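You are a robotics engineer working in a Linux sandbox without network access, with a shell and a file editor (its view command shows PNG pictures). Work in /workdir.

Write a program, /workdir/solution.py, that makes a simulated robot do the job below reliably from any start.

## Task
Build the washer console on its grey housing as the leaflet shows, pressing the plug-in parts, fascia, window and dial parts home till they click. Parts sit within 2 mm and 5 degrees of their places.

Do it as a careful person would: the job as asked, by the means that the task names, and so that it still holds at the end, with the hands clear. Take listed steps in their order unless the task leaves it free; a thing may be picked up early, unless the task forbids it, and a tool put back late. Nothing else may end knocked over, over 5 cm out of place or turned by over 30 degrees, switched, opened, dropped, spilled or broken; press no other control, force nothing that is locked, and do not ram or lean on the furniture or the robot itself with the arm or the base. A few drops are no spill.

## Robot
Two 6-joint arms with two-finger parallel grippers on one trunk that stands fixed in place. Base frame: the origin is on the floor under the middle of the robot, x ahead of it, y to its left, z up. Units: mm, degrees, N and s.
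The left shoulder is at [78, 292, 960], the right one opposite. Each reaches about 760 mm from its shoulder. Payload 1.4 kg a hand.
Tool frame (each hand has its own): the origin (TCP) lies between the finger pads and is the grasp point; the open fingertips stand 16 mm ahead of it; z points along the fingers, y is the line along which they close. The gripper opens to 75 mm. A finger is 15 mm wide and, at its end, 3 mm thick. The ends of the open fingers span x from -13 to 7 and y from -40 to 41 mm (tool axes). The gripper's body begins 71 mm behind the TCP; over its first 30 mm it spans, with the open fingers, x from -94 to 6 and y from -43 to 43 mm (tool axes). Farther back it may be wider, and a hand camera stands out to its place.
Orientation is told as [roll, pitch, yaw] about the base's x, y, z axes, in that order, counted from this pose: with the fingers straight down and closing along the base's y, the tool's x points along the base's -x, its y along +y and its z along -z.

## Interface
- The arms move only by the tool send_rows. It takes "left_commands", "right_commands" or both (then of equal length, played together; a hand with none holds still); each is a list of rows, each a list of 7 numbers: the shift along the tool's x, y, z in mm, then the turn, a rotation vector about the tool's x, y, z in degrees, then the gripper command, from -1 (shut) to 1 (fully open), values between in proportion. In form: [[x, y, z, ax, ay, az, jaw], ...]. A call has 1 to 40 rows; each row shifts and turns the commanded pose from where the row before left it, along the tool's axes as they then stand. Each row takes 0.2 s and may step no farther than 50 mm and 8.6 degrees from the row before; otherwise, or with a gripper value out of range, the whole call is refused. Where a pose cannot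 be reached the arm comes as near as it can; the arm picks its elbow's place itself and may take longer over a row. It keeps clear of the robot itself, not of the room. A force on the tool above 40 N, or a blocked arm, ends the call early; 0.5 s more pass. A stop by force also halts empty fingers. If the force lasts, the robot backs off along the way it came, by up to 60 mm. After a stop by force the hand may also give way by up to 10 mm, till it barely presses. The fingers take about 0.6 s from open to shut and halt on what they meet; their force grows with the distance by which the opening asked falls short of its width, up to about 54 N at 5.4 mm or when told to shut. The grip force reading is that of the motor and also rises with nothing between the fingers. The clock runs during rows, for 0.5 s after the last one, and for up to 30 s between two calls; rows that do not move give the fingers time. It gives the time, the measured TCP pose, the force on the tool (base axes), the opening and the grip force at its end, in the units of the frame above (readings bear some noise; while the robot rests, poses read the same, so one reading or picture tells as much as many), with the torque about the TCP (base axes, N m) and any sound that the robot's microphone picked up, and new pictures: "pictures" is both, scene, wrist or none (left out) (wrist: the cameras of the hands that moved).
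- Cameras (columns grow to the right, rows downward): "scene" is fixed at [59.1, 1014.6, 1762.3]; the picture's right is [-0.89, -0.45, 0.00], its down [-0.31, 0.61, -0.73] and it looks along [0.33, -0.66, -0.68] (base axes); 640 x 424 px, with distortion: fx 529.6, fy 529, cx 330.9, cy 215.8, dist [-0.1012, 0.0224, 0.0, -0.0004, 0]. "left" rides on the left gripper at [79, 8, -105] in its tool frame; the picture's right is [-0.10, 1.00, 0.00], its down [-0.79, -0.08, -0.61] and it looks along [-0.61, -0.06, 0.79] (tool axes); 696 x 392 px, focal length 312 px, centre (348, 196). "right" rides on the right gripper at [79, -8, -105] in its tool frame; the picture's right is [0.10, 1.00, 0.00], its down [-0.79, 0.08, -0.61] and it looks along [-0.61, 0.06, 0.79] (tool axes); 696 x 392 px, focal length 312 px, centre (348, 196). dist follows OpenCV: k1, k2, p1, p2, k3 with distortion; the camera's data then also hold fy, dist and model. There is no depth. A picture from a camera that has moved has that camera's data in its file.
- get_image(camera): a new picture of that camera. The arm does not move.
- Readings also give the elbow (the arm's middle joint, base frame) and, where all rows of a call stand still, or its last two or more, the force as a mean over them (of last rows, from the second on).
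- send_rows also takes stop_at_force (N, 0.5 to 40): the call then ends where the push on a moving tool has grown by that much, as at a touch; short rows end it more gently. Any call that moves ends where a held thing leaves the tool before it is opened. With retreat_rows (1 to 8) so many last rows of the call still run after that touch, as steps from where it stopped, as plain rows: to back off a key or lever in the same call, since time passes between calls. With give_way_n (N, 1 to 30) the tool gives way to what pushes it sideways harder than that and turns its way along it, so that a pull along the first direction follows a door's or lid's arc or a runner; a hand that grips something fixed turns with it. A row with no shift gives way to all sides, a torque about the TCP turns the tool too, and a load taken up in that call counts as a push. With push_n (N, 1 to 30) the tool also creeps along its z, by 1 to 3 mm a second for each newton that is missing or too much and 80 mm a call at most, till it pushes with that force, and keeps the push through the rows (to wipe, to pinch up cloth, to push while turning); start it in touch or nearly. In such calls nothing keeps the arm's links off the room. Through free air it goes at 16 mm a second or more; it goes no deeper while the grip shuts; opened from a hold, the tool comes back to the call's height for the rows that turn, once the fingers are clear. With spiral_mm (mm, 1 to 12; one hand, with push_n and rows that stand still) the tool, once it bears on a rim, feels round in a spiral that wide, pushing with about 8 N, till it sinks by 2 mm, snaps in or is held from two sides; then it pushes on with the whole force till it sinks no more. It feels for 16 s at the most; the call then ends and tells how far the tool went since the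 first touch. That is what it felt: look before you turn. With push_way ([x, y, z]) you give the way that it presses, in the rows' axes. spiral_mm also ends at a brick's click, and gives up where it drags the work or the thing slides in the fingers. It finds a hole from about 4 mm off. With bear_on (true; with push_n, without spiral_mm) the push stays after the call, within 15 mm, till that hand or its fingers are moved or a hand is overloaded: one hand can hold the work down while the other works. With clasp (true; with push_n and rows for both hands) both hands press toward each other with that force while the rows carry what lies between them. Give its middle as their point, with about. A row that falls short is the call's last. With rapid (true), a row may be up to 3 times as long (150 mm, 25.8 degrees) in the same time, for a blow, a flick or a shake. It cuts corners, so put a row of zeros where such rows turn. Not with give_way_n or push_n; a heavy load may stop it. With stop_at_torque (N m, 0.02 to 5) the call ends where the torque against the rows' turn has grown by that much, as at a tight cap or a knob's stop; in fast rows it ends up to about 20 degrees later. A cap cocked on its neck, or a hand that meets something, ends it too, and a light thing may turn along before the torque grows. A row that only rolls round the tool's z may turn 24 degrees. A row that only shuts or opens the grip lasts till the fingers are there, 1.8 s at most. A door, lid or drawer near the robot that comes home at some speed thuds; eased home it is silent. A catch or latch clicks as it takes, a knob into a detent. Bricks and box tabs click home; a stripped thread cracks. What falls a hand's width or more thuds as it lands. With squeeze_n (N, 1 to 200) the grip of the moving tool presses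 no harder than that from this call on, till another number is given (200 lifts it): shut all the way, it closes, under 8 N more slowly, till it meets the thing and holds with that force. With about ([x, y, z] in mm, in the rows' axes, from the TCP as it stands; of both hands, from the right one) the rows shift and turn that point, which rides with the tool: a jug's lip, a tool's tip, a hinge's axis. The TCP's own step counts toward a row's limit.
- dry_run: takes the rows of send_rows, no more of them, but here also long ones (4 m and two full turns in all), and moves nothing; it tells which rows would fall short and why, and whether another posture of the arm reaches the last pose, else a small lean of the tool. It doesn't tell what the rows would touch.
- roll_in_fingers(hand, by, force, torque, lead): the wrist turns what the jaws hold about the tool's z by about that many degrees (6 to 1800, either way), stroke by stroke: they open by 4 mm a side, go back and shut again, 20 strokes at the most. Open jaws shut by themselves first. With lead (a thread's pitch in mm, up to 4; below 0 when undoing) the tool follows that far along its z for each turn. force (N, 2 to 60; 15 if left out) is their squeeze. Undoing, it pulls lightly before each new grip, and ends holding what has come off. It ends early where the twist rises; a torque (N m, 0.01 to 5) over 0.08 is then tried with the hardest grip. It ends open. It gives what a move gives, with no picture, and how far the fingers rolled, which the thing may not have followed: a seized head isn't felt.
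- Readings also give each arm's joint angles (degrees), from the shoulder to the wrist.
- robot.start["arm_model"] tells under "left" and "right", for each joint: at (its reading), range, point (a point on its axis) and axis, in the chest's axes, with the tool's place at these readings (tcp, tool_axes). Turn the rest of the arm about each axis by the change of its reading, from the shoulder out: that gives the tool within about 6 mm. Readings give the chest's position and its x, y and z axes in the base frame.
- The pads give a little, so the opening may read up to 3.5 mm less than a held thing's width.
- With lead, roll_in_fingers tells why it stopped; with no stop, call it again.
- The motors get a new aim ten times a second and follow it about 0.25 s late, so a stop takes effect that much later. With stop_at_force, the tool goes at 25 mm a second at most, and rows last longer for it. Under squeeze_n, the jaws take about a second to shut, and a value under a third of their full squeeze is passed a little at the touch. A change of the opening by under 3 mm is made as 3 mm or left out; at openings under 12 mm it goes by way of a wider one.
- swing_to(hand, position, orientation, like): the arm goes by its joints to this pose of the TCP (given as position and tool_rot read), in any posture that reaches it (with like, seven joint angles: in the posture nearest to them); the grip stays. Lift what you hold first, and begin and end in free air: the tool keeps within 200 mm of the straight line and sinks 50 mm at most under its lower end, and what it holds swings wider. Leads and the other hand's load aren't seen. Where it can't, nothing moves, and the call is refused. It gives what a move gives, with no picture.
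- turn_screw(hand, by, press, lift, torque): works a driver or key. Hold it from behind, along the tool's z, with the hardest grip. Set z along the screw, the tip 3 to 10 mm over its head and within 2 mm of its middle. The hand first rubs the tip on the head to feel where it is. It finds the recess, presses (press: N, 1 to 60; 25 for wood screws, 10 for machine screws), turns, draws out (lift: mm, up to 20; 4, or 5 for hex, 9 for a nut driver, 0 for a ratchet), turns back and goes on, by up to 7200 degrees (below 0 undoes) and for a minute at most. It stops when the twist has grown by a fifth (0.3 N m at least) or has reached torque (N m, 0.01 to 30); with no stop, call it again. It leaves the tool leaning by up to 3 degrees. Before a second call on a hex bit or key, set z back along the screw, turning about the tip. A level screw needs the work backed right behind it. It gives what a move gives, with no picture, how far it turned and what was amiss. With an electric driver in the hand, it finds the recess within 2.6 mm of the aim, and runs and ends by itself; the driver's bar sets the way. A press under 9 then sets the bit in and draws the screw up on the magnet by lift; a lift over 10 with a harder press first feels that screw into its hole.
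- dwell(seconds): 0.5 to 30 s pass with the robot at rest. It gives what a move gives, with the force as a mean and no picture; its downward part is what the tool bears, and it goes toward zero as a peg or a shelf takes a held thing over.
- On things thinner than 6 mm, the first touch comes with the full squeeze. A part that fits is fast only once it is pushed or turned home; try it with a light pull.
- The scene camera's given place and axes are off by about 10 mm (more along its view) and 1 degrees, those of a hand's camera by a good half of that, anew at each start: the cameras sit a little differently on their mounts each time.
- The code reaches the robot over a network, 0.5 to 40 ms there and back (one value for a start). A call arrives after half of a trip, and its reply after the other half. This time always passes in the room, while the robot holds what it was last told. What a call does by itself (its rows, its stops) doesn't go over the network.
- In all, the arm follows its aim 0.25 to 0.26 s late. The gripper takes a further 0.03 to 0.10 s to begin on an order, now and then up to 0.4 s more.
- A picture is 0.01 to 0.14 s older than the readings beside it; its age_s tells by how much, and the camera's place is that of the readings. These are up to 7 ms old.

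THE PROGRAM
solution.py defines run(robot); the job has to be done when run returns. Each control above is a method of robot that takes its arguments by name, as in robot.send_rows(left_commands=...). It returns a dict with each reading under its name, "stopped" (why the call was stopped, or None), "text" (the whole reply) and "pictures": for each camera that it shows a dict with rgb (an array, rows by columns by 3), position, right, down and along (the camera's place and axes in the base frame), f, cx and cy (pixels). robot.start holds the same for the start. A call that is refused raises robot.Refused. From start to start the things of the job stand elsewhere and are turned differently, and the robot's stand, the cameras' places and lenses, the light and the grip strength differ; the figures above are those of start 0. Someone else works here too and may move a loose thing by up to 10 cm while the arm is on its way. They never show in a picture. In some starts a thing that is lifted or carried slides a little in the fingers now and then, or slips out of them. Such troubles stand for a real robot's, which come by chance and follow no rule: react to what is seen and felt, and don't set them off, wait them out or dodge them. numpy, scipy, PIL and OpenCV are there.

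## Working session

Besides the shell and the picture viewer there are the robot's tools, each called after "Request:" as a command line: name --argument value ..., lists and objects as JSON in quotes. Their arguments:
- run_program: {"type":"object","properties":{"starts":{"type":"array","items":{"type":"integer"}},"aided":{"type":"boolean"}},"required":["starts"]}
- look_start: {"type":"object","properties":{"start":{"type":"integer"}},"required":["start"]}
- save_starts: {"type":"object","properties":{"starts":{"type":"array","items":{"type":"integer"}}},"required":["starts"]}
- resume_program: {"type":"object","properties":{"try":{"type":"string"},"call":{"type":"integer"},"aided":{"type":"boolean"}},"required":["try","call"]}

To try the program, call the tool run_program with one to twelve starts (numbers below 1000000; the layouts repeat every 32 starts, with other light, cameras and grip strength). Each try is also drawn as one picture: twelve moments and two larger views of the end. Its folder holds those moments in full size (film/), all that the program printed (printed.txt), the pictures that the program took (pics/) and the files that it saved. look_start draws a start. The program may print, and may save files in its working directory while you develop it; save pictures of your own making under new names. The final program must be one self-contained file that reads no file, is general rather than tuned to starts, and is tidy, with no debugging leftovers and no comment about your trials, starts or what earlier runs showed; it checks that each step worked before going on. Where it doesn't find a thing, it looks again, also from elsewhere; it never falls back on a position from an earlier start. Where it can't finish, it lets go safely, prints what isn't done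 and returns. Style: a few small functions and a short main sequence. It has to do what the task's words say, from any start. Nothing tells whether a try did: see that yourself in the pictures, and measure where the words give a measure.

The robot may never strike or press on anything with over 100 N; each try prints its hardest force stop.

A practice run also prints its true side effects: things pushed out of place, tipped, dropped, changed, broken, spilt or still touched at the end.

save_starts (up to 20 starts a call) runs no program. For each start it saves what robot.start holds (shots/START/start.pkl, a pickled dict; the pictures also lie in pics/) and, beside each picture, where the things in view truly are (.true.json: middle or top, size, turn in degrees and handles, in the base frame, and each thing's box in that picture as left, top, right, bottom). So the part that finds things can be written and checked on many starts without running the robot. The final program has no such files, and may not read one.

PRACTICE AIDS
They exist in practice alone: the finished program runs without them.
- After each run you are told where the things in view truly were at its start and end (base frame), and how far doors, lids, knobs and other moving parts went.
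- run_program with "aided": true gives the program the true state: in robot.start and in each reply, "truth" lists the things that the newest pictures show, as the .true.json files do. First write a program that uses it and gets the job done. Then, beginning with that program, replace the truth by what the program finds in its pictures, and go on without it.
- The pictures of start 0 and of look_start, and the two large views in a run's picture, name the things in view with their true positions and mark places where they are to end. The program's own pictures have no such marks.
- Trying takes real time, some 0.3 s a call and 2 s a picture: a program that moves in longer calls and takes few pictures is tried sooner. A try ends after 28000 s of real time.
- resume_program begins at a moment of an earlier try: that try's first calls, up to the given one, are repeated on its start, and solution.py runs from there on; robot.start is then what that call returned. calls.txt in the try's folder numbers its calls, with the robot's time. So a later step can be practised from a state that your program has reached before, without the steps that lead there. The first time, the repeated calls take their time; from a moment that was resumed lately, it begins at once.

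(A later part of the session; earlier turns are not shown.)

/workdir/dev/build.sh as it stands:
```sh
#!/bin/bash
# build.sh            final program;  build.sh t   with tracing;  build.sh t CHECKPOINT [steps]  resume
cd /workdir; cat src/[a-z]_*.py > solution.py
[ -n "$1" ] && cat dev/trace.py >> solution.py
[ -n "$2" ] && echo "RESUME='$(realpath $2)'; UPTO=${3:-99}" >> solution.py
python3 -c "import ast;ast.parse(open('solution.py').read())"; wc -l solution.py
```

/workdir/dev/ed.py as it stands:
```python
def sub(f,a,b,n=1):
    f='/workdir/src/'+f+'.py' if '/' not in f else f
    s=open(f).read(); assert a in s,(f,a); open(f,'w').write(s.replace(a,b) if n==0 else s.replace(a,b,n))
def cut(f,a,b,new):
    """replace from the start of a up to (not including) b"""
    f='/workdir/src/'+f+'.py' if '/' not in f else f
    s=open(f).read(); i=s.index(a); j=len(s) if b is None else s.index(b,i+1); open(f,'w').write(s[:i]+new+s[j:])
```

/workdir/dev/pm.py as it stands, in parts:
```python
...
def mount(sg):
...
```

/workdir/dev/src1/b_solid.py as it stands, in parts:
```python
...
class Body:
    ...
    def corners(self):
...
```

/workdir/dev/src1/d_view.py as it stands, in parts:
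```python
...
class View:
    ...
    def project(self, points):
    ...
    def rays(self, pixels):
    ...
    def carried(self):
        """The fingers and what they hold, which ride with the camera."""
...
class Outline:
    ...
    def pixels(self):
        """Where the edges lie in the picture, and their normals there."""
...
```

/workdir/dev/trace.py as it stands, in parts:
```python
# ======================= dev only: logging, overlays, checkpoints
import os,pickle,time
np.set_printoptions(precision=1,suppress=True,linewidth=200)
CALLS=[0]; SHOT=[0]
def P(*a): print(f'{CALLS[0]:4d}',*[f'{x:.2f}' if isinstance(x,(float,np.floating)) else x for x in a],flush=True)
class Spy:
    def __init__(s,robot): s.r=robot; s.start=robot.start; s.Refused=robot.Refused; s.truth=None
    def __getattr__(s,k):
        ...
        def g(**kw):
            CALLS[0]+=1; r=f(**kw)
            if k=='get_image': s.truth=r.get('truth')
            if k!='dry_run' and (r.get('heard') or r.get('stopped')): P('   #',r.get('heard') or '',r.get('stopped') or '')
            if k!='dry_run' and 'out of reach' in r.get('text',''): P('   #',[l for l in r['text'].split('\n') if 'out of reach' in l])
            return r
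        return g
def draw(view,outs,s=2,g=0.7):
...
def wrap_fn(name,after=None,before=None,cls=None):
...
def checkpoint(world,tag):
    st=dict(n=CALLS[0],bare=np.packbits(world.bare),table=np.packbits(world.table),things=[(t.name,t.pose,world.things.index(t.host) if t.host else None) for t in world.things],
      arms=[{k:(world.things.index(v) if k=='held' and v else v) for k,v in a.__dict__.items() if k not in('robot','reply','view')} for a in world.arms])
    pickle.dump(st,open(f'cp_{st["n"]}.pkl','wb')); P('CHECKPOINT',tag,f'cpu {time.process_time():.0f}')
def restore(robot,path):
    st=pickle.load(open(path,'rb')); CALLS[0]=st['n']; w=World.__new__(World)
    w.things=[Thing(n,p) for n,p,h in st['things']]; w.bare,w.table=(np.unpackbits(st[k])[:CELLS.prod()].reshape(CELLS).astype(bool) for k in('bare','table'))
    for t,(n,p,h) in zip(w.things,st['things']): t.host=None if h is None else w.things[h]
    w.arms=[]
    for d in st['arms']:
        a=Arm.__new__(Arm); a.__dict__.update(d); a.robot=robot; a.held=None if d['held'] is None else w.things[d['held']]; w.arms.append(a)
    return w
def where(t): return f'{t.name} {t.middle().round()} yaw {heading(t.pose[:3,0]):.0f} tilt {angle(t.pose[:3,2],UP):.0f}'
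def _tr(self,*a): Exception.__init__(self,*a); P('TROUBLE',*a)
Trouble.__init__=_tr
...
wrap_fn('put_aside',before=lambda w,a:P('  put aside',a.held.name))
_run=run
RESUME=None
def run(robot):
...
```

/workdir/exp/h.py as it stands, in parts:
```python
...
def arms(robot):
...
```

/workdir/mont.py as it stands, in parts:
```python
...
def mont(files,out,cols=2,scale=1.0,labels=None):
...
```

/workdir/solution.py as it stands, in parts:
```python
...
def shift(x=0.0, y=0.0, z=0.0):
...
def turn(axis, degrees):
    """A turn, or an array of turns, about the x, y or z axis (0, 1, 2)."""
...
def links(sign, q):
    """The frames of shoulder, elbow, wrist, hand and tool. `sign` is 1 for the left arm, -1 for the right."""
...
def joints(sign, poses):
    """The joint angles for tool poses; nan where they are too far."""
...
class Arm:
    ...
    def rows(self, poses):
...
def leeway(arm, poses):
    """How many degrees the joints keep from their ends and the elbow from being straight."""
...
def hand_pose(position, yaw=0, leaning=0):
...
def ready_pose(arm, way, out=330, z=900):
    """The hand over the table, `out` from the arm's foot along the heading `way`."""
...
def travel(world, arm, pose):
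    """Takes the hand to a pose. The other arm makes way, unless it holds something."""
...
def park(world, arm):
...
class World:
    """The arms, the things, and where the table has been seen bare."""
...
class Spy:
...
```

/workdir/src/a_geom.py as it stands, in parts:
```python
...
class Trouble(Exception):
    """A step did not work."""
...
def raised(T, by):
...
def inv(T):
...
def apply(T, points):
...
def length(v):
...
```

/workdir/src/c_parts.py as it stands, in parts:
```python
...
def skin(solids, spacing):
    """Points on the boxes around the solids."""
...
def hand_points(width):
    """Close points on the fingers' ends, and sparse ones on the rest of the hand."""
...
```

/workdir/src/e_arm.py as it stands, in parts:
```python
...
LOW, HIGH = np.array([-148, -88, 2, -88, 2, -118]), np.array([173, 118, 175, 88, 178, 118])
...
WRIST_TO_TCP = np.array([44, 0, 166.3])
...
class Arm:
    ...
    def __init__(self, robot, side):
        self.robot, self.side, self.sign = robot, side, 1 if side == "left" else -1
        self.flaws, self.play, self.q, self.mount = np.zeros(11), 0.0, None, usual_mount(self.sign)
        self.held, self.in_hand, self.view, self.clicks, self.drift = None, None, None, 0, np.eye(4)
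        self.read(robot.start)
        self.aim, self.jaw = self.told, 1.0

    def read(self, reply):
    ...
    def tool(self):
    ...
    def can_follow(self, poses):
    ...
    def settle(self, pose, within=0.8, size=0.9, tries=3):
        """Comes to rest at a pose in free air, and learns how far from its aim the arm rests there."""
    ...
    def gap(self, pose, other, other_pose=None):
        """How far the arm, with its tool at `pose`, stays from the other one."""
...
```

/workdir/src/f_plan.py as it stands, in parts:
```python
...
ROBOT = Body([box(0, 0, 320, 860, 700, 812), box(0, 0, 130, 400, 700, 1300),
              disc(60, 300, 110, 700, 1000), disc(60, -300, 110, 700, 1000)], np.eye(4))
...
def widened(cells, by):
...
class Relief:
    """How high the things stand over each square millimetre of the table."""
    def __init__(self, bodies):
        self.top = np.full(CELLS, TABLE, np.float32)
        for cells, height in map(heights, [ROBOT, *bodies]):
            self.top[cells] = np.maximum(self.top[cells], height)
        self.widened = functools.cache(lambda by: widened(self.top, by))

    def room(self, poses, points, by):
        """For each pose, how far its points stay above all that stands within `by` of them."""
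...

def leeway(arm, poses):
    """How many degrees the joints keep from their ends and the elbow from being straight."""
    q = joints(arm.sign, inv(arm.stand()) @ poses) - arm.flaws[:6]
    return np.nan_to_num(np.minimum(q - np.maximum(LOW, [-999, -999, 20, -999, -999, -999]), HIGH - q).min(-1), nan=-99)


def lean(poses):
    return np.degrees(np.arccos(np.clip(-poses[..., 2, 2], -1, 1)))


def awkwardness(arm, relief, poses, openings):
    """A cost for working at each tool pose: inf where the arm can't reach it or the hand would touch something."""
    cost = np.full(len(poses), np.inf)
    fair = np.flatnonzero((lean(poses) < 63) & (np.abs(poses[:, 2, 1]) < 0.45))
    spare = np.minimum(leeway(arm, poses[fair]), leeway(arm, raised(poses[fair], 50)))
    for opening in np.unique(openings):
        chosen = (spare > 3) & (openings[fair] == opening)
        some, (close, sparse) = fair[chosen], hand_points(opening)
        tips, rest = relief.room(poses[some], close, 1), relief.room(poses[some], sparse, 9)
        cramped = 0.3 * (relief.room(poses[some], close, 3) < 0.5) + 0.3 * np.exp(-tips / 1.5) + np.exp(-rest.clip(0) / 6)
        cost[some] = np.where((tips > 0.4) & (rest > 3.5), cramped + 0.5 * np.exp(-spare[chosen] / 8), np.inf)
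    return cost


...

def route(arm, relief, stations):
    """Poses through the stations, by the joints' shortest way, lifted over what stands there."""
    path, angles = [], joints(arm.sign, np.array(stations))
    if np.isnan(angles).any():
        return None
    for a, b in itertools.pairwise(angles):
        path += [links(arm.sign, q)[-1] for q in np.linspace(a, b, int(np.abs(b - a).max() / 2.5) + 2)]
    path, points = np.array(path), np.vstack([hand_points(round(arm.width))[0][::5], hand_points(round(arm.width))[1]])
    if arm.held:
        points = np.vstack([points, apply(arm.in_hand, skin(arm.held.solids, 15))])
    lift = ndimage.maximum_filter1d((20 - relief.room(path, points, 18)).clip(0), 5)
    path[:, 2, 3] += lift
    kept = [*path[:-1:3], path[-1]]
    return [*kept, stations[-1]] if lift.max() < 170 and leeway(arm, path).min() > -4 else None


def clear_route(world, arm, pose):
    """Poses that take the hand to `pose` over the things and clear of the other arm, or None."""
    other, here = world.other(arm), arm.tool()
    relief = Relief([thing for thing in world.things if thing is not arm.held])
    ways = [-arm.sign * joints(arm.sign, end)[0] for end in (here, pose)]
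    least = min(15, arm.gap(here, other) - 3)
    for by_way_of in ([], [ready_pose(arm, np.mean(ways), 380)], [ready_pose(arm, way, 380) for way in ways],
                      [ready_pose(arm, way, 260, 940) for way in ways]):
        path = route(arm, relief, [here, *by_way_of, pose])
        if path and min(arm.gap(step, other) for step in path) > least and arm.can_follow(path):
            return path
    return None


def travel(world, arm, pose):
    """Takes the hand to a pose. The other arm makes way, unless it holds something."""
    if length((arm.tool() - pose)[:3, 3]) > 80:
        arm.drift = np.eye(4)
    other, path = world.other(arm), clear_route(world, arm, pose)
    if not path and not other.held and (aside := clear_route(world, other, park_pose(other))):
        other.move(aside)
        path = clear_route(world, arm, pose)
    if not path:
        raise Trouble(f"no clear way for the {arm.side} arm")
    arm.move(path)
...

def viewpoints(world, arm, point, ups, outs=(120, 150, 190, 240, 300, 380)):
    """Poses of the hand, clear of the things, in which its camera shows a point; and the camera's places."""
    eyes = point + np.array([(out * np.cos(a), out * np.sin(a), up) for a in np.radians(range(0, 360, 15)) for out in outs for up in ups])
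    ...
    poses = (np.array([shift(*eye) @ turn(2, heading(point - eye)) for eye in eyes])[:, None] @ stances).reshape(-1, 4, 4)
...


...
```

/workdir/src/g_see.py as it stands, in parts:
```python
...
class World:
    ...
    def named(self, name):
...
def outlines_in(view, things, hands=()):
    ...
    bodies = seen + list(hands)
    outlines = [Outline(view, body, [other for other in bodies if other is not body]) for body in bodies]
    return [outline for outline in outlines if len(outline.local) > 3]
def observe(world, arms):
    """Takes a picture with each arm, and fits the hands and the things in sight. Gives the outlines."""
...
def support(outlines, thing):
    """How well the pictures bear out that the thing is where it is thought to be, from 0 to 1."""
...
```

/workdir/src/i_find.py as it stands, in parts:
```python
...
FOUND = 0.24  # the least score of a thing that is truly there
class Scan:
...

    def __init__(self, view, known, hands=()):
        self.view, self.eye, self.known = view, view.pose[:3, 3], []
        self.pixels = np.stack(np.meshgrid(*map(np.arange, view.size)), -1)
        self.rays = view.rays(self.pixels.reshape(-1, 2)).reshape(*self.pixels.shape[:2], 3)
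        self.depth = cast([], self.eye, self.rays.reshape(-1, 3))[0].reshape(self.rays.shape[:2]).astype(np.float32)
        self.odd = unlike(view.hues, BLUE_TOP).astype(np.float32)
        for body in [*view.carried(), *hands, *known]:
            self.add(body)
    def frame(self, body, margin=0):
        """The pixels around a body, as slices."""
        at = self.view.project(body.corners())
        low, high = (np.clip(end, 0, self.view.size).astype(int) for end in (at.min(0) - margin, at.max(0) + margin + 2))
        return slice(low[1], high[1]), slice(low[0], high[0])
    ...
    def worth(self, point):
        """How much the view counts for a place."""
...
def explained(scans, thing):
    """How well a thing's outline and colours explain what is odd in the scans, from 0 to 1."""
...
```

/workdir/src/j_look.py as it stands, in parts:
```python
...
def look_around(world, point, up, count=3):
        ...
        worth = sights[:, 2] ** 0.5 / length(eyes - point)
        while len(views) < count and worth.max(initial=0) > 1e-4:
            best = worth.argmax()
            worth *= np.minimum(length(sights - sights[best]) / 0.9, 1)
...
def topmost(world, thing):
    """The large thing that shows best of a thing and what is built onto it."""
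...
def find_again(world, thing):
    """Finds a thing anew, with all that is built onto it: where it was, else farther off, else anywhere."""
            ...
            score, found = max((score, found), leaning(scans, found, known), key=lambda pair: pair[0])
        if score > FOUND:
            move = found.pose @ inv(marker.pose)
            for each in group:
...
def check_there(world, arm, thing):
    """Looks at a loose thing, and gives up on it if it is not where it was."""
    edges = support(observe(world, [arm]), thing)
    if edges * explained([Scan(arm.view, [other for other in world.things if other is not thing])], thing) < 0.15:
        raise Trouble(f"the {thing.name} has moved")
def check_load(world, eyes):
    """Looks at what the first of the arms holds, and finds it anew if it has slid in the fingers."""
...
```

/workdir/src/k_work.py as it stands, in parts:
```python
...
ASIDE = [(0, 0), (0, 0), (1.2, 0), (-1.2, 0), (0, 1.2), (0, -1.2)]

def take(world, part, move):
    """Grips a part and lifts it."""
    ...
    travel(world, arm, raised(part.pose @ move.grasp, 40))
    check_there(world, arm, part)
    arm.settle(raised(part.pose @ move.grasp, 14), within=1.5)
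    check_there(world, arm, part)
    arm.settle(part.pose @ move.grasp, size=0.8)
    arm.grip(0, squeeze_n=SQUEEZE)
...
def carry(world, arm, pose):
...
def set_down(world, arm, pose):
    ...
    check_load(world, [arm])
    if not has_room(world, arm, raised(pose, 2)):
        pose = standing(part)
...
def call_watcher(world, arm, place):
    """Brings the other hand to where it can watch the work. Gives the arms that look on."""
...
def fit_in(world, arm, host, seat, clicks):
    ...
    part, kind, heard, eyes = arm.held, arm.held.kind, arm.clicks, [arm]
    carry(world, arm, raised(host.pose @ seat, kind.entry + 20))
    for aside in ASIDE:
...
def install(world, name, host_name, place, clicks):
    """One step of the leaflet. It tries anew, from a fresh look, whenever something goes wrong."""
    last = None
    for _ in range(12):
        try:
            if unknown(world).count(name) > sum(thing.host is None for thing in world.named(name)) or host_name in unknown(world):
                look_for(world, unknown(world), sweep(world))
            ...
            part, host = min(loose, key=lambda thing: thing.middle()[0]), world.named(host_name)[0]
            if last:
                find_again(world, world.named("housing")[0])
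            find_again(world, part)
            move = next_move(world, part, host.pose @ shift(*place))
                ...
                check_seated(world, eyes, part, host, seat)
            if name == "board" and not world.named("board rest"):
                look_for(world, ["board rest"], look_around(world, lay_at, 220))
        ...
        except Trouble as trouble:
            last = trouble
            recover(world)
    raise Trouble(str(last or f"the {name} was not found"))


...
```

Request:
run_program --starts '[1]'

```text
start 1: the program did not end by itself; ended at 1488 s after 758 calls; force stops 0; side effects: none; picture: runs/033_start1/film.png
truly, at the start (base frame, mm): console housing middle [410.0, 0.0, 749.0], turned -90.0 degrees; circuit board middle [315.0, 0.0, 763.0], turned -90.0 degrees; key frame middle [540.0, 266.0, 746.0], turned -105.0 degrees; red push key middle [243.0, -179.0, 755.0], turned 113.0 degrees; blue push key middle [218.0, -269.0, 755.0], turned -95.0 degrees; grey push key middle [586.0, 17.0, 755.0], turned -54.0 degrees; grey push key middle [207.0, 159.0, 755.0], turned 65.0 degrees; grey push key middle [255.0, 19.0, 755.0], turned -30.0 degrees; green push key middle [359.0, -21.0, 755.0], turned 96.0 degrees; light ring middle [534.0, -303.0, 751.0], turned 24.0 degrees; console fascia middle [490.0, -14.0, 756.0], turned -89.0 degrees; relay middle [611.0, 236.0, 747.0], turned -3.0 degrees; relay middle [321.0, 203.0, 747.0], turned -22.0 degrees; film capacitor middle [207.0, 57.0, 745.0], turned 56.0 degrees; buzzer middle [588.0, 78.0, 748.0], turned -117.0 degrees; time display middle [502.0, 404.0, 746.0], turned -48.0 degrees
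truly, at the end (base frame, mm): console housing middle [414.0, -1.0, 749.0], turned -91.0 degrees; circuit board middle [415.0, -1.0, 759.0], turned -91.0 degrees; key frame middle [404.0, 63.0, 756.0], turned 89.0 degrees; red push key middle [243.0, -179.0, 755.0], turned 113.0 degrees; blue push key middle [218.0, -269.0, 755.0], turned -95.0 degrees; grey push key middle [586.0, 17.0, 755.0], turned -54.0 degrees; grey push key middle [207.0, 159.0, 755.0], turned 65.0 degrees; grey push key middle [255.0, 19.0, 755.0], turned -30.0 degrees; green push key middle [359.0, -21.0, 755.0], turned 96.0 degrees; light ring middle [534.0, -303.0, 751.0], turned 24.0 degrees; console fascia middle [490.0, -14.0, 756.0], turned -89.0 degrees; relay middle [428.0, 83.0, 760.0], turned 89.0 degrees; relay middle [429.0, 117.0, 760.0], turned 90.0 degrees; film capacitor middle [207.0, 57.0, 745.0], turned 56.0 degrees; buzzer middle [588.0, 78.0, 748.0], turned -117.0 degrees; time display middle [502.0, 404.0, 746.0], turned -48.0 degrees
 the right arm
 758 TROUBLE no clear way for the right arm
 758 TROUBLE no clear way for the right arm
 758 TROUBLE no clear way for the right arm
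 758 TROUBLE no clear way for the right arm
 758 TROUBLE no clear way for the right arm
 758 TROUBLE no clear way for the right arm
 758 TROUBLE no clear way for the left arm
 758 TROUBLE no clear way for the left arm
 758 TROUBLE no clear way for the left arm
 758 TROUBLE no clear way for the left arm
 758 TROUBLE no clear way for the left arm
 758 TROUBLE no clear way for the left arm
 758 TROUBLE no clear way for the left arm
 758 TROUBLE no clear way for the left arm
 758 TROUBLE no clear way for the left arm
 758 TROUBLE no clear way for the left arm
 758 TROUBLE no clear way for the left arm
 758 TROUBLE no clear way for the left arm
 758 TROUBLE no clear way for the left arm
 758 TROUBLE no clear way for the right arm
 758 TROUBLE no clear way for the right arm
 758 TROUBLE no clear way for the right arm
 758 TROUBLE no clear way for the right arm
 758 TROUBLE no clear way for the right arm
 758 TROUBLE no clear way for the right arm
 758 TROUBLE no clear way for the right arm
 758 TROUBLE no clear way for the right arm
 758 TROUBLE no clear way for the left arm
 758 TROUBLE no clear way for the left arm
 758 TROUBLE no clear way for the left arm
 758 TROUBLE no clear way for the left arm
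 758 TROUBLE no clear way for the left arm
 758 TROUBLE no clear way for the left arm
 758 TROUBLE no clear way for the left arm
 758 TROUBLE no clear way for the left arm
 758 TROUBLE no clear way for the right arm
 758 TROUBLE no clear way for the right arm
 758 TROUBLE no clear way for the right arm
 758 TROUBLE no clear way for the right arm
 758 TROUBLE no clear way for the right arm
 758 TROUBLE no clear way for the right arm
 758 TROUBLE no clear way for the right arm
 758 TROUBLE no clear way for the right arm
 758 TROUBLE no clear way for the right arm
 758 TROUBLE no clear way for the right arm
 758 TROUBLE no clear way for the right arm
 758 TROUBLE no clear way for the right arm
 758 TROUBLE no clear way for the right arm
 758 TROUBLE no clear way for the right arm
 758 TROUBLE no clear way for the right arm
 758 TROUBLE no clear way for the right arm
 758 TROUBLE no clear way for the right arm
 758 TROUBLE no clear way for the left arm
 758 TROUBLE no clear way for the left arm
 758 TROUBLE no clear way for the right arm
 758 TROUBLE no clear way for the right arm
 758 TROUBLE no clear way for the right arm
```

```bash
cd /workdir; cat > dev/pr.sh <<'E'
#!/bin/bash
# pr.sh RUN [exclude regex]
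d=$(ls -d /workdir/runs/$1* | tail -1); grep -v -E "${2:-  obs|  press }" $d/printed.txt | uniq -c | sed -E 's/^ +1 //; s/ +/ /g; s/\[ /[/g; s/\.([] ])/\1/g' | cut -c1-200
E
dev/pr.sh 033 | head -150
```

```text
 62 SURVEY unknown [] fascia [490 -14 756] yaw -89 tilt 0 housing [411 -0 748] yaw -90 tilt 0 board [316 -0 763] yaw -90 tilt 0
 62 CHECKPOINT survey cpu 78
 71 found board [316 -0 763] yaw -90 tilt 0 moved 0.2 0 best 0.57
 71 MOVE board left w 22 final leans 10 10
 77 there edges 0.57 share 0.88 moved [0.2 -0.1 -0 ]
 79 there edges 0.56 share 0.86 moved [0.1 0.2 0 ]
 85 taken w 21.60 in hand [-0.9 -0 1.4 -0.1 -0 -0.1]
 89 watcher [-62.5 -232.9 126.1]
 91 guess 0.52 [0 -0 0 0 -0 -0]
 91 load [-0 0 0 0 -0 -0] sup 0.54 base 0.28 w 21.60
 95 lined [-1 0.7 -0.1 0.2 -0 -0.1]
 98 misfit fit_in [0.7 0.2] [0.4 0.4 -0.1 -0 0.1 0 ]
 103 guess 0.56 [0 0.1 -0 -0 0 0 ]
 103 misfit check_seated [0.7 -0 ] [0.4 0.5 -0.1 -0 0 0.1]
 114 CHECKPOINT DONE board cpu 100
 123 found key frame [540 266 746] yaw 75 tilt 0 moved 0.5 0 best 0.57
 123 MOVE key frame left w 22 final leans 0 0
 127 there edges 0.69 share 0.92 moved [-0.1 -0.2 -0 ]
 131 there edges 0.68 share 0.91 moved [0.1 0.8 0 ]
 137 taken w 21.60 in hand [1.5 0.1 1.3 0.3 -0.1 -0 ]
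 141 watcher [-206.1 -120.1 132.4]
 143 guess 0.65 [0 0 -0 0.1 -0 0 ]
 143 load [-0.1 0 0.2 0.1 -0 0 ] sup 0.66 base 0.59 w 21.60
 147 lined [0.2 -1.1 0.1 -0.1 -0 -0 ]
 150 misfit fit_in [0.3 0.4] [-0.2 0.1 0.2 -0 -0.2 -0 ]
 155 guess 0.79 [0 0 0 0 -0 0]
 155 misfit check_seated [0.3 0.4] [-0.2 0.2 0.2 0 -0.1 0 ]
 155 CHECKPOINT DONE key frame cpu 112
 167 found relay [322 203 747] yaw -22 tilt 90 moved 0.8 1 best 0.54
 167 MOVE relay left w 19 via [243 214] tilt 90 leans 0 0
 171 there edges 0.70 share 0.94 moved [-0.2 -0.2 0 ]
 173 there edges 0.66 share 0.89 moved [0.1 0.1 -0 ]
 177 taken w 18.00 in hand [-0.3 -0.1 0.6 0.1 -1.3 -0 ]
 181 guess 0.56 [0 -0 -0 0.1 -0.2 0.1]
 181 load [0 0 0 -0.1 -0.1 -0.2] sup 0.56 base 0.29 w 18.00
 197 found relay [249 222 747] yaw 151 tilt 90 moved 1.0 1 best 0.57
 197 MOVE relay left w 19 final leans 35 55
 201 there edges 0.54 share 0.92 moved [-0.4 0.3 0 ]
 203 there edges 0.48 share 0.89 moved [0.3 0 0 ]
 207 taken w 18.00 in hand [0.1 0 0.3 0 -0.6 0 ]
 211 watcher [150.8 -262.4 124.3]
 213 guess 0.52 [-0 -0.1 -0 -0.5 0.3 -0 ]
 213 load [-0.1 -0.2 -0.2 -0.1 1.1 0.3] sup 0.52 base 0.54 w 18.00
 217 lined [-0.8 -0 -1.1 -0.7 0.5 0 ]
 220 misfit fit_in [1.6 5.5] [1.5 -0.4 5.4 0.1 -0 0.3]
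 227 # snap 
 228 PRESS True
 231 CHECKPOINT DONE relay cpu 137
 233 TROUBLE no clear way for the left arm
 235 TROUBLE no clear way for the left arm
 244 found relay [612 237 747] yaw -3 tilt 90 moved 0.9 2 best 0.58
 244 MOVE relay left w 21 via [222 -43] tilt 90 leans 25 25
 248 there edges 0.52 share 0.88 moved [0.4 -0.2 0 ]
 252 there edges 0.43 share 0.84 moved [0.1 -0.6 0 ]
 257 taken w 22.70 in hand [0.3 -0.9 0.1 0.9 0.5 -0.3]
 267 TROUBLE no clear way for the left arm
 270 put aside relay
 273 guess 0.37 [0 -0.1 0.1 -0.3 -0.1 0.6]
 273 load [0.1 -0.2 0 0.2 -0.4 0 ] sup 0.37 base 0.00 w 22.70
 280 recovered
 289 found housing [414 -1 749] yaw -91 tilt 0 moved 2.7 0 best 0.25
 299 found relay [559 162 748] yaw -2 tilt 89 moved 0.4 2 best 0.57
 299 MOVE relay left w 19 via [325 364] tilt 90 leans 2 0
 303 there edges 0.68 share 0.93 moved [-0 0.3 0 ]
 305 there edges 0.60 share 0.87 moved [0.1 0.3 -0 ]
 311 taken w 18.30 in hand [0.6 -0 1.4 0.5 -1.5 0.1]
 314 guess 0.48 [-0 0.2 0.1 1.3 0.1 0 ]
 314 load [0.1 -0 -0.1 0.1 -0.4 -0.1] sup 0.47 base 0.00 w 18.30
 329 found housing [414 -0 749] yaw -91 tilt 0 moved 0.6 0 best 0.26
 338 found relay [320 372 747] yaw -150 tilt 90 moved 0.3 1 best 0.55
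 338 MOVE relay left w 19 final leans 35 55
 342 there edges 0.52 share 0.85 moved [-0.2 0.4 0 ]
 344 there edges 0.46 share 0.80 moved [0.2 0.2 0 ]
 348 taken w 18.00 in hand [-0.3 0 -0.2 -0.1 1.4 -0.1]
 352 watcher [119.6 -206.1 123.4]
 354 guess 0.56 [0.1 -0.1 -0 -0.5 -0.2 -0.1]
 354 load [-0.3 -0.1 0.1 0.2 0.2 -0.2] sup 0.58 base 0.60 w 18.00
 361 lined [0.3 -0.4 0.7 -0.4 0.1 -0 ]
 364 misfit fit_in [1.1 5.5] [1 -0.1 5.4 1.1 0.6 0.3]
 369 # snap 
 370 PRESS True
 373 CHECKPOINT DONE relay cpu 181
 382 found capacitor [207 58 745] yaw 55 tilt 91 moved 1.8 1 best 0.49
 382 MOVE capacitor left w 18 via [243 214] tilt 90 leans 1 0
 386 there edges 0.46 share 0.75 moved [0.2 -0.1 0 ]
 388 TROUBLE the capacitor has moved
 391 recovered
 466 SWEEP 18
 466 TROUBLE the housing can't be found
 468 recovered
 541 SWEEP 18
 541 TROUBLE the housing can't be found
 543 recovered
 616 SWEEP 18
 616 TROUBLE the housing can't be found
 618 recovered
 691 SWEEP 18
 691 TROUBLE the housing can't be found
 693 recovered
 17 756 TROUBLE no clear way for the left arm
 2 756 TROUBLE no clear way for the right arm
 22 756 TROUBLE no clear way for the left arm
 756 SWEEP 15
 756 TROUBLE the housing can't be found
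 757 TROUBLE a pose is out of reach
 758 recovered
 12 758 TROUBLE no clear way for the right arm
 13 758 TROUBLE no clear way for the left arm
 8 758 TROUBLE no clear way for the right arm
 8 758 TROUBLE no clear way for the left arm
 17 758 TROUBLE no clear way for the right arm
 2 758 TROUBLE no clear way for the left arm
 3 758 TROUBLE no clear way for the right arm
```

```bash
cd /workdir; cat > dev/crop.py <<'E'
import sys,glob,cv2; sys.path.insert(0,'/workdir'); from mont import mont
run=sorted(glob.glob(f'/workdir/runs/{sys.argv[1]}*'))[0]; cols=int(sys.argv[2]); W=int(sys.argv[3]); S=float(sys.argv[4]); ims=[];labs=[]
for n in sys.argv[5:]:
    f=f'{run}/my/{int(n):04d}.jpg'; im=cv2.imread(f); h=min(W*3//4,784); y0=max(0,min(784-h,320-h//2)); ims.append(im[y0:y0+h,max(0,696-W//2):696+W//2]); labs.append(n)
mont(ims,'/workdir/v/a.png',cols,S,labs)
E
python3 dev/crop.py 033 3 640 0.8 376 379 382 386 388 220; sed -n '/^ 38[2-8]/p' runs/033*/printed.txt; grep -E "press" runs/033*/printed.txt; tail -3 runs/033*/calls.txt; ls -l --time-style=full-iso runs/033*/solution.py runs/033*/cp_* runs/033*/printed.txt runs/033*/my/075* | cut -c30-; grep -E "^ 75[5-8]" runs/033*/printed.txt | uniq -c | head -8
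```

```text
 382       obs l drift [ 0.  -1.4  0.3  0.5  0.1 -0. ]
 382   found capacitor [207.  58. 745.] yaw 55 tilt 91 moved 1.8 1 best 0.49
 382 MOVE capacitor left w 18 via [243. 214.] tilt 90 leans 1 0
 386       obs l drift [ 1.   1.  -1.  -0.1  0.3 -0.1]
 386     there edges 0.46 share 0.75 moved [ 0.2 -0.1  0. ]
 388       obs l drift [ 2.   0.7 -0.9 -0.1  0.3  0.1]
 388 TROUBLE the capacitor has moved
 222       press 8 [-0.4 -1.6  5.4] [-3.5  0.7  5.3]
 223       press 14 [-1.3 -2.5  3.7] [-1.4  1.2 10.3]
 224       press 19 [-2.5 -1.4  1.1] [-2.8  1.6 16.9]
 225       press 24 [-2.1 -1.7  0.8] [-6.4  4.1 20.3]
 226       press 28 [-2.6 -2.4 -0.3] [-5.2  2.7 23.7]
 366       press 8 [-0.5 -1.3  5.2] [-3.5  1.4  5.3]
 367       press 14 [-1.5 -2.1  3.2] [-2.5  0.6  9.6]
 368       press 19 [-2.7 -1.1  0.7] [-4.1  2.  16.9]
756 1466.4 s get_image
757 1486.5 s send_rows
758 1487.7 s send_rows
02 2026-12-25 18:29:23.900975136 +0000 runs/033_start1/cp_114.pkl
03 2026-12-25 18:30:12.013391519 +0000 runs/033_start1/cp_155.pkl
04 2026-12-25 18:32:01.193353581 +0000 runs/033_start1/cp_231.pkl
06 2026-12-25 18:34:35.607141636 +0000 runs/033_start1/cp_373.pkl
60 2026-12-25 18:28:17.768171684 +0000 runs/033_start1/cp_62.pkl
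26 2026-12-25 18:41:06.115774699 +0000 runs/033_start1/my/0750.jpg
22 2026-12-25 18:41:07.621474406 +0000 runs/033_start1/my/0753.jpg
82 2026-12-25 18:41:10.151400646 +0000 runs/033_start1/my/0756.jpg
83 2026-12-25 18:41:49.032386264 +0000 runs/033_start1/printed.txt
41 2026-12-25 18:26:32.936565963 +0000 runs/033_start1/solution.py
      1  756       obs l drift [ 0.1 -0.9 -0.1  0.1  0.  -0. ]
     17  756 TROUBLE no clear way for the left arm
      2  756 TROUBLE no clear way for the right arm
     22  756 TROUBLE no clear way for the left arm
      1  756 SWEEP 15
      1  756 TROUBLE the housing can't be found
      1  757 TROUBLE a pose is out of reach
      1  758   recovered
```

View /workdir/v/a.png

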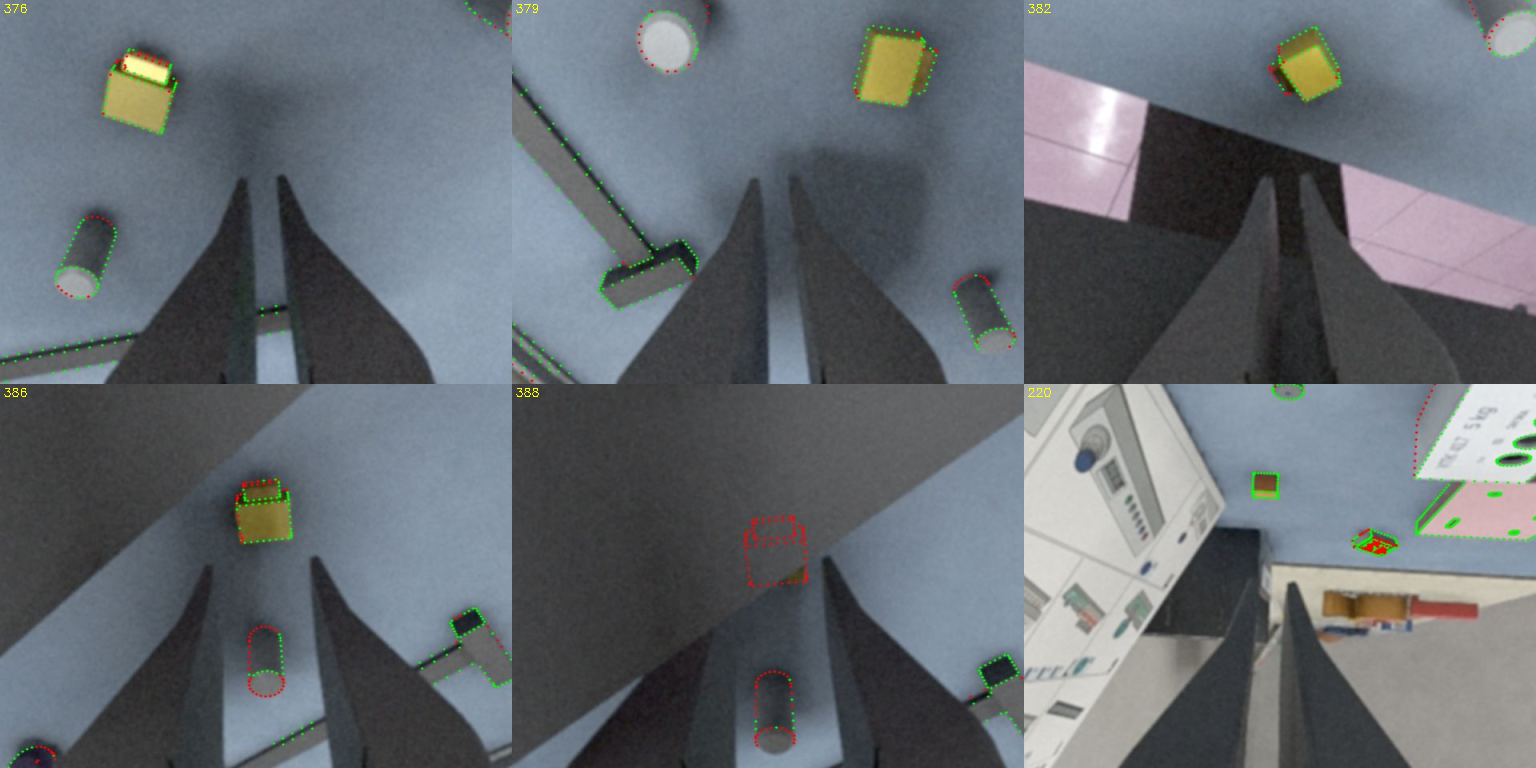

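```bash
cd /workdir; dmesg 2>/dev/null | tail -3; cat /sys/fs/cgroup/memory.events 2>/dev/null; free -m; dev/build.sh t; cat >> solution.py <<'E'
def run(robot):
    w=World(Spy(robot)); a=w.arms[0]; park(w,w.arms[1]); travel(w,a,ready_pose(a,0))
    for yaw,le in ((0,0),(90,0),(-90,0),(0,-30),(0,45)):
      for out in (200,280,380,470) if le<40 else (450,600):
        last=None
        for way in range(-40,-91,-5):
            T=shift(60,300)@turn(2,way)@hand_pose((out,0,760),yaw,le)
            if leeway(a,T[None])[0]<0: last='leeway'; break
            qs=np.linspace(a.q,joints(1,T),12)[1:]
            t=robot.dry_run(left_commands=a.rows([links(1,q)[-1] for q in qs]))['text']
            if 'short' in t: last=t[t.index('('):][:70]; break
        print(yaw,le,out,way,T[:2,3].round(),last)
E
```

```text
               total        used        free      shared  buff/cache   available
Mem:            3984         320        3628          13         254        3663
Swap:              0           0           0
1917 solution.py
```

Request:
run_program --starts '[1]' --aided true

```text
start 1: the program ran to its end; ended at 7 s after 86 calls; force stops 0; side effects: none; picture: runs/034_start1/film.png
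truly, at the start (base frame, mm): console housing middle [410.0, 0.0, 749.0], turned -90.0 degrees; circuit board middle [315.0, 0.0, 763.0], turned -90.0 degrees; key frame middle [540.0, 266.0, 746.0], turned -105.0 degrees; red push key middle [243.0, -179.0, 755.0], turned 113.0 degrees; blue push key middle [218.0, -269.0, 755.0], turned -95.0 degrees; grey push key middle [586.0, 17.0, 755.0], turned -54.0 degrees; grey push key middle [207.0, 159.0, 755.0], turned 65.0 degrees; grey push key middle [255.0, 19.0, 755.0], turned -30.0 degrees; green push key middle [359.0, -21.0, 755.0], turned 96.0 degrees; light ring middle [534.0, -303.0, 751.0], turned 24.0 degrees; console fascia middle [490.0, -14.0, 756.0], turned -89.0 degrees; relay middle [611.0, 236.0, 747.0], turned -3.0 degrees; relay middle [321.0, 203.0, 747.0], turned -22.0 degrees; film capacitor middle [207.0, 57.0, 745.0], turned 56.0 degrees; buzzer middle [588.0, 78.0, 748.0], turned -117.0 degrees; time display middle [502.0, 404.0, 746.0], turned -48.0 degrees
truly, at the end (base frame, mm): console housing middle [410.0, 0.0, 749.0], turned -90.0 degrees; circuit board middle [315.0, 0.0, 763.0], turned -90.0 degrees; key frame middle [540.0, 266.0, 746.0], turned -105.0 degrees; red push key middle [243.0, -179.0, 755.0], turned 113.0 degrees; blue push key middle [218.0, -269.0, 755.0], turned -95.0 degrees; grey push key middle [586.0, 17.0, 755.0], turned -54.0 degrees; grey push key middle [207.0, 159.0, 755.0], turned 65.0 degrees; grey push key middle [255.0, 19.0, 755.0], turned -30.0 degrees; green push key middle [359.0, -21.0, 755.0], turned 96.0 degrees; light ring middle [534.0, -303.0, 751.0], turned 24.0 degrees; console fascia middle [490.0, -14.0, 756.0], turned -89.0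 degrees; relay middle [611.0, 236.0, 747.0], turned -3.0 degrees; relay middle [321.0, 203.0, 747.0], turned -22.0 degrees; film capacitor middle [207.0, 57.0, 745.0], turned 56.0 degrees; buzzer middle [588.0, 78.0, 748.0], turned -117.0 degrees; time display middle [502.0, 404.0, 746.0], turned -48.0 degrees
0 0 200 -45 [201. 159.] (row 11: the arm would meet the robot's body; short by 10.0 mm and 2.0
0 0 280 -60 [200.  58.] (row 11: the arm would meet the robot's body; short by 22.0 mm and 4.0
0 0 380 -70 [190. -57.] (row 11: the arm would meet the robot's body; short by 38.0 mm and 6.0
0 0 470 -70 [ 221. -142.] (row 11: the arm would meet the robot's body; short by 6.0 mm and 1.0 
90 0 200 -45 [201. 159.] (row 11: the arm would meet the robot's body; short by 10.0 mm and 2.0
90 0 280 -65 [178.  46.] (row 11: the arm would meet the robot's body; short by 17.0 mm and 1.0
90 0 380 -75 [158. -67.] (row 11: the arm would meet the robot's body; short by 29.0 mm and 1.0
90 0 470 -75 [ 182. -154.] (row 11: the arm would meet the robot's body; short by 7.0 mm and 0.0 
-90 0 200 -40 [213. 171.] (row 10: the arm would meet the robot's body; short by 21.0 mm and 12.
-90 0 280 -45 [258. 102.] (row 11: the arm would meet the robot's body; short by 15.0 mm and 7.0
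-90 0 380 -60 [250. -29.] (row 11: the arm would meet the robot's body; short by 33.0 mm and 11.
-90 0 470 -65 [ 259. -126.] (row 11: the arm would meet the robot's body; short by 23.0 mm and 6.0
0 -30 200 -50 [189. 147.] (row 11: the arm would meet the robot's body; short by 9.0 mm and 2.0 
0 -30 280 -60 [200.  58.] (row 11: the arm would meet the robot's body; short by 7.0 mm and 2.0 
0 -30 380 -40 [351.  56.] leeway
0 -30 470 -40 [420.  -2.] leeway
0 45 450 -70 [ 214. -123.] (row 11: the arm would meet the robot's body; short by 28.0 mm and 4.0
0 45 600 -75 [ 215. -280.] (row 11: the arm would meet the robot's body; short by 28.0 mm and 3.0
```

```bash
cd /workdir; cat > /tmp/e.py <<'E'
exec(open('/workdir/dev/ed.py').read())
# relief cache without a cycle
sub('f_plan','''        self.widened = functools.cache(lambda by: widened(self.top, by))
''','''        self.widened = functools.cache(functools.partial(widened, self.top))
''')
cut('f_plan','def leeway(','def awkwardness','''def leeway(arm, poses):
    """How many degrees the joints keep from their ends, the elbow from being straight and the wrist from the robot's body."""
    poses = inv(arm.stand()) @ poses
    q, wrist = joints(arm.sign, poses) - arm.flaws[:6], poses[..., :3, 3] - poses[..., :3, :3] @ WRIST_TO_TCP
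    off_body = np.maximum(wrist[..., 0] - 234 + 0.5 * lean(poses), np.abs(wrist[..., 1]) - 490) / 3
    spare = np.minimum(q - np.maximum(LOW, [-999, -999, 20, -999, -999, -999]), HIGH - q).min(-1)
    return np.nan_to_num(np.minimum(spare, off_body), nan=-99)


def lean(poses):
    return np.degrees(np.arccos(np.clip(-poses[..., 2, 2], -1, 1)))


''')
sub('f_plan','''        cost[some] = np.where((tips > 0.4) & (rest > 3.5), cramped + 0.5 * np.exp(-spare[chosen] / 8), np.inf)
''','''        blind = 0.5 * (relief.room(poses[some], np.linspace(arm.mount[:3, 3], 0, 12)[:-3], 3) < 0)
        cost[some] = np.where((tips > 0.4) & (rest > 3.5), cramped + blind + 0.5 * np.exp(-spare[chosen] / 8), np.inf)
    for pose, weight in arm.setbacks:
        apart = (poses - pose)[:, :3] / [0.4, 0.4, 0.4, 25]
        cost += weight * np.exp(-np.sum(apart ** 2, axis=(1, 2)))
''')
sub('e_arm','''self.view, self.clicks, self.drift = None, None, None, 0, np.eye(4)
''','''self.view, self.clicks, self.drift = None, None, None, 0, np.eye(4)
        self.setbacks = []  # tool poses at which something went wrong, and how much to shun each
''')
cut('f_plan','def route(','def viewpoints','''def route(arm, relief, stations):
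    """Poses through the stations, by the joints' shortest way, lifted over what stands there. None if it can't be."""
    stand = arm.stand()
    angles = joints(arm.sign, inv(stand) @ np.array(stations))
    if np.isnan(angles).any():
        return None
    path = stand @ np.array([links(arm.sign, q)[-1] for a, b in itertools.pairwise(angles)
                             for q in np.linspace(a, b, int(np.abs(b - a).max() / 2.5) + 2)])
    close, sparse = hand_points(round(arm.width))
    points = np.vstack([close[::5], sparse] + ([apply(arm.in_hand, skin(arm.held.solids, 15))] if arm.held else []))
    lift = ndimage.maximum_filter1d((20 - relief.room(path, points, 18)).clip(0, 170), 5)
    for _ in range(6):
        lifted = path + lift[:, None, None] * (shift(z=1) - np.eye(4))
        lift *= np.where(leeway(arm, lifted) > -4, 1, 0.7)
    if np.min(relief.room(lifted[2:-2], points, 6), initial=99) < 4 or leeway(arm, lifted[2:]).min(initial=0) < -6:
        return None
    return [*lifted[:-1:3], lifted[-1], stations[-1]]


def clear_route(world, arm, pose):
    """Poses that take the hand to `pose` over the things and clear of the other arm."""
    other, here = world.other(arm), arm.tool()
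    relief = Relief([thing for thing in world.things if thing is not arm.held])
    ways = [-arm.sign * joints(arm.sign, end)[0] for end in (arm.told, pose)]
    least = min(15, arm.gap(here, other) - 3)
    for by_way_of in ([], [ready_pose(arm, np.mean(ways), 380)], [ready_pose(arm, way, 380) for way in ways],
                      [ready_pose(arm, way, 260, 940) for way in ways]):
        path = route(arm, relief, [here, *by_way_of, pose])
        if path and min(arm.gap(step, other) for step in path) > least and arm.can_follow(path):
            return path
    raise Trouble(f"no clear way for the {arm.side} arm")


def travel(world, arm, pose):
    """Takes the hand to a pose. The other arm goes out of the way first, unless it holds something."""
    if not world.other(arm).held:
        with contextlib.suppress(Trouble):
            park(world, world.other(arm))
    if length((arm.tool() - pose)[:3, 3]) > 80:
        arm.drift = np.eye(4)
    arm.move(clear_route(world, arm, pose))


def park(world, arm):
    pose = ready_pose(arm, 50 * arm.sign, 280, 920)
    if length((arm.tool() - pose)[:3, 3]) > 30:
        arm.drift = np.eye(4)
        arm.move(clear_route(world, arm, pose))


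''')
# robot hides things
sub('g_see','[other for other in bodies if other is not body])','[other for other in bodies if other is not body] + [ROBOT])')
sub('i_find','''        self.pixels = np.stack(np.meshgrid(*map(np.arange, view.size)), -1)
        self.rays = view.rays(self.pixels.reshape(-1, 2)).reshape(*self.pixels.shape[:2], 3)
''','''        pixels = np.stack(np.meshgrid(*map(np.arange, view.size)), -1)
        self.rays = view.rays(pixels.reshape(-1, 2)).reshape(*pixels.shape[:2], 3).astype(np.float32)
''')
sub('i_find','def __init__(self, view, known, hands=()):','def __init__(self, view, known):')
sub('i_find','[*view.carried(), *hands, *known]','[*view.carried(), ROBOT, *known]')
sub('i_find','''        at = self.view.project(body.corners())
        low''','''        at = self.view.project(body.corners()) if isinstance(body, Thing) else np.array([(0, 0), self.view.size])
        low''')
sub('j_look','''        while len(views) < count and worth.max(initial=0) > 1e-4:
            best''','''        for _ in range(count + 3):
            if len(views) == count or not worth.any():
                break
            best''')
sub('j_look','''        if score > FOUND:
            move''','''        if score > (FOUND / 2 if len(group) > 1 else FOUND):
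            move''')
sub('j_look','''    edges = support(observe(world, [arm]), thing)
    if edges * explained(''','''    outlines = observe(world, [arm])
    shown = sum(len(outline.local) for outline in outlines if outline.body is thing) > 25
    if shown and support(outlines, thing) * explained(''')
sub('k_work','''    check_there(world, arm, part)
    arm.settle(raised(part.pose @ move.grasp, 14)''','''    check_there(world, arm, part)
    check_reach(world, arm, part.pose @ move.grasp)
    check_reach(world, arm, move.put @ move.grasp)
    arm.settle(raised(part.pose @ move.grasp, 14)''')
sub('k_work','def take(','''def check_reach(world, arm, pose):
    """Asks the robot whether the arm can get to a pose."""
    if not arm.can_follow(clear_route(world, arm, raised(pose, 40)) + [pose]):
        arm.setbacks.append((pose, 3))
        raise Trouble("a pose is out of reach")


def take(''')
cut('k_work','    carry(world, arm, raised(host.pose @ seat, kind.entry + 20))','        if not has_room','''    housing = world.named("housing")[0]
    carry(world, arm, raised(host.pose @ seat, kind.entry + 20))
    for aside in ASIDE:
        if len(eyes) == 1:
            eyes = call_watcher(world, arm, host.pose @ seat)
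        if support(check_load(world, eyes), topmost(world, housing)) < 0.15:
            for each in eyes[::-1]:
                park(world, each)
            find_again(world, housing)
            raise Trouble("the housing has moved")
''')
sub('k_work','''            if last:
                find_again(world, world.named("housing")[0])
''','')
sub('k_work','''    last = None
    for _ in range(12):
        try:''','''    last = None
    for _ in range(12):
        move = None
        try:''')
sub('k_work','''            if name == "board" and''','''            for arm in eyes[1:]:
                park(world, arm)
            if name == "board" and''')
sub('k_work','''            last = trouble
''','''            last = trouble
            if move:
                move.arm.setbacks.append(((move.put if move.arm.held else move.pick) @ move.grasp, 0.4))
''')
sub('dev/trace.py',"f'cpu {time.process_time():.0f}')","f'cpu {time.process_time():.0f} real {time.time()-T0:.0f} mem {resource.getrusage(0).ru_maxrss//1024}')")
sub('dev/trace.py',"import os,pickle,time\n","import os,pickle,time,resource\nT0=time.time()\n")
sub('dev/trace.py',"_run=run\n","""WHY=[]
wrap_fn('route',lambda r,b,a,rel,st:WHY.append('route' if r else 'none'))
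wrap_fn('clear_route',before=lambda w,a,p:(WHY.clear(),WHY.extend([a.tool()[:3,3].round(),p[:3,3].round(),w.other(a).tool()[:3,3].round()])))
_run=run
""")
sub('dev/trace.py',"P('TROUBLE',*a)","P('TROUBLE',*a,*(WHY if 'clear way' in a[0] or 'reach' in a[0] else []))")
sub('dev/trace.py',"            return r\n        return g","            if k=='dry_run' and 'short' in r['text']: WHY.append(r['text'][r['text'].find('('):][:75])\n            return r\n        return g")
sub('dev/trace.py',"a.robot=robot;","a.robot=robot; a.setbacks=d.get('setbacks',[]);")
E
python3 /tmp/e.py; grep -n "park_pose" src/*.py; sed -n '/^def install/,/^def run/p' src/k_work.py
```

```text
def install(world, name, host_name, place, clicks):
    """One step of the leaflet. It tries anew, from a fresh look, whenever something goes wrong."""
    last = None
    for _ in range(12):
        move = None
        try:
            if unknown(world).count(name) > sum(thing.host is None for thing in world.named(name)) or host_name in unknown(world):
                look_for(world, unknown(world), sweep(world))
            loose = [thing for thing in world.named(name) if not thing.host]
            if not loose or not world.named(host_name):
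                break
            part, host = min(loose, key=lambda thing: thing.middle()[0]), world.named(host_name)[0]
            find_again(world, part)
            move = next_move(world, part, host.pose @ shift(*place))
            seat, lay_at = inv(host.pose) @ raised(move.put, -part.kind.loose), part.middle()
            take(world, part, move)
            if not move.final:
                set_down(world, move.arm, move.put)
                continue
            eyes = fit_in(world, move.arm, host, seat, clicks)
            if clicks:
                part.pose, part.host = host.pose @ seat, host
            else:
                check_seated(world, eyes, part, host, seat)
            for arm in eyes[1:]:
                park(world, arm)
            if name == "board" and not world.named("board rest"):
                look_for(world, ["board rest"], look_around(world, lay_at, 220))
            return
        except Trouble as trouble:
            last = trouble
            if move:
                move.arm.setbacks.append(((move.put if move.arm.held else move.pick) @ move.grasp, 0.4))
            recover(world)
    raise Trouble(str(last or f"the {name} was not found"))


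def run(robot):
```

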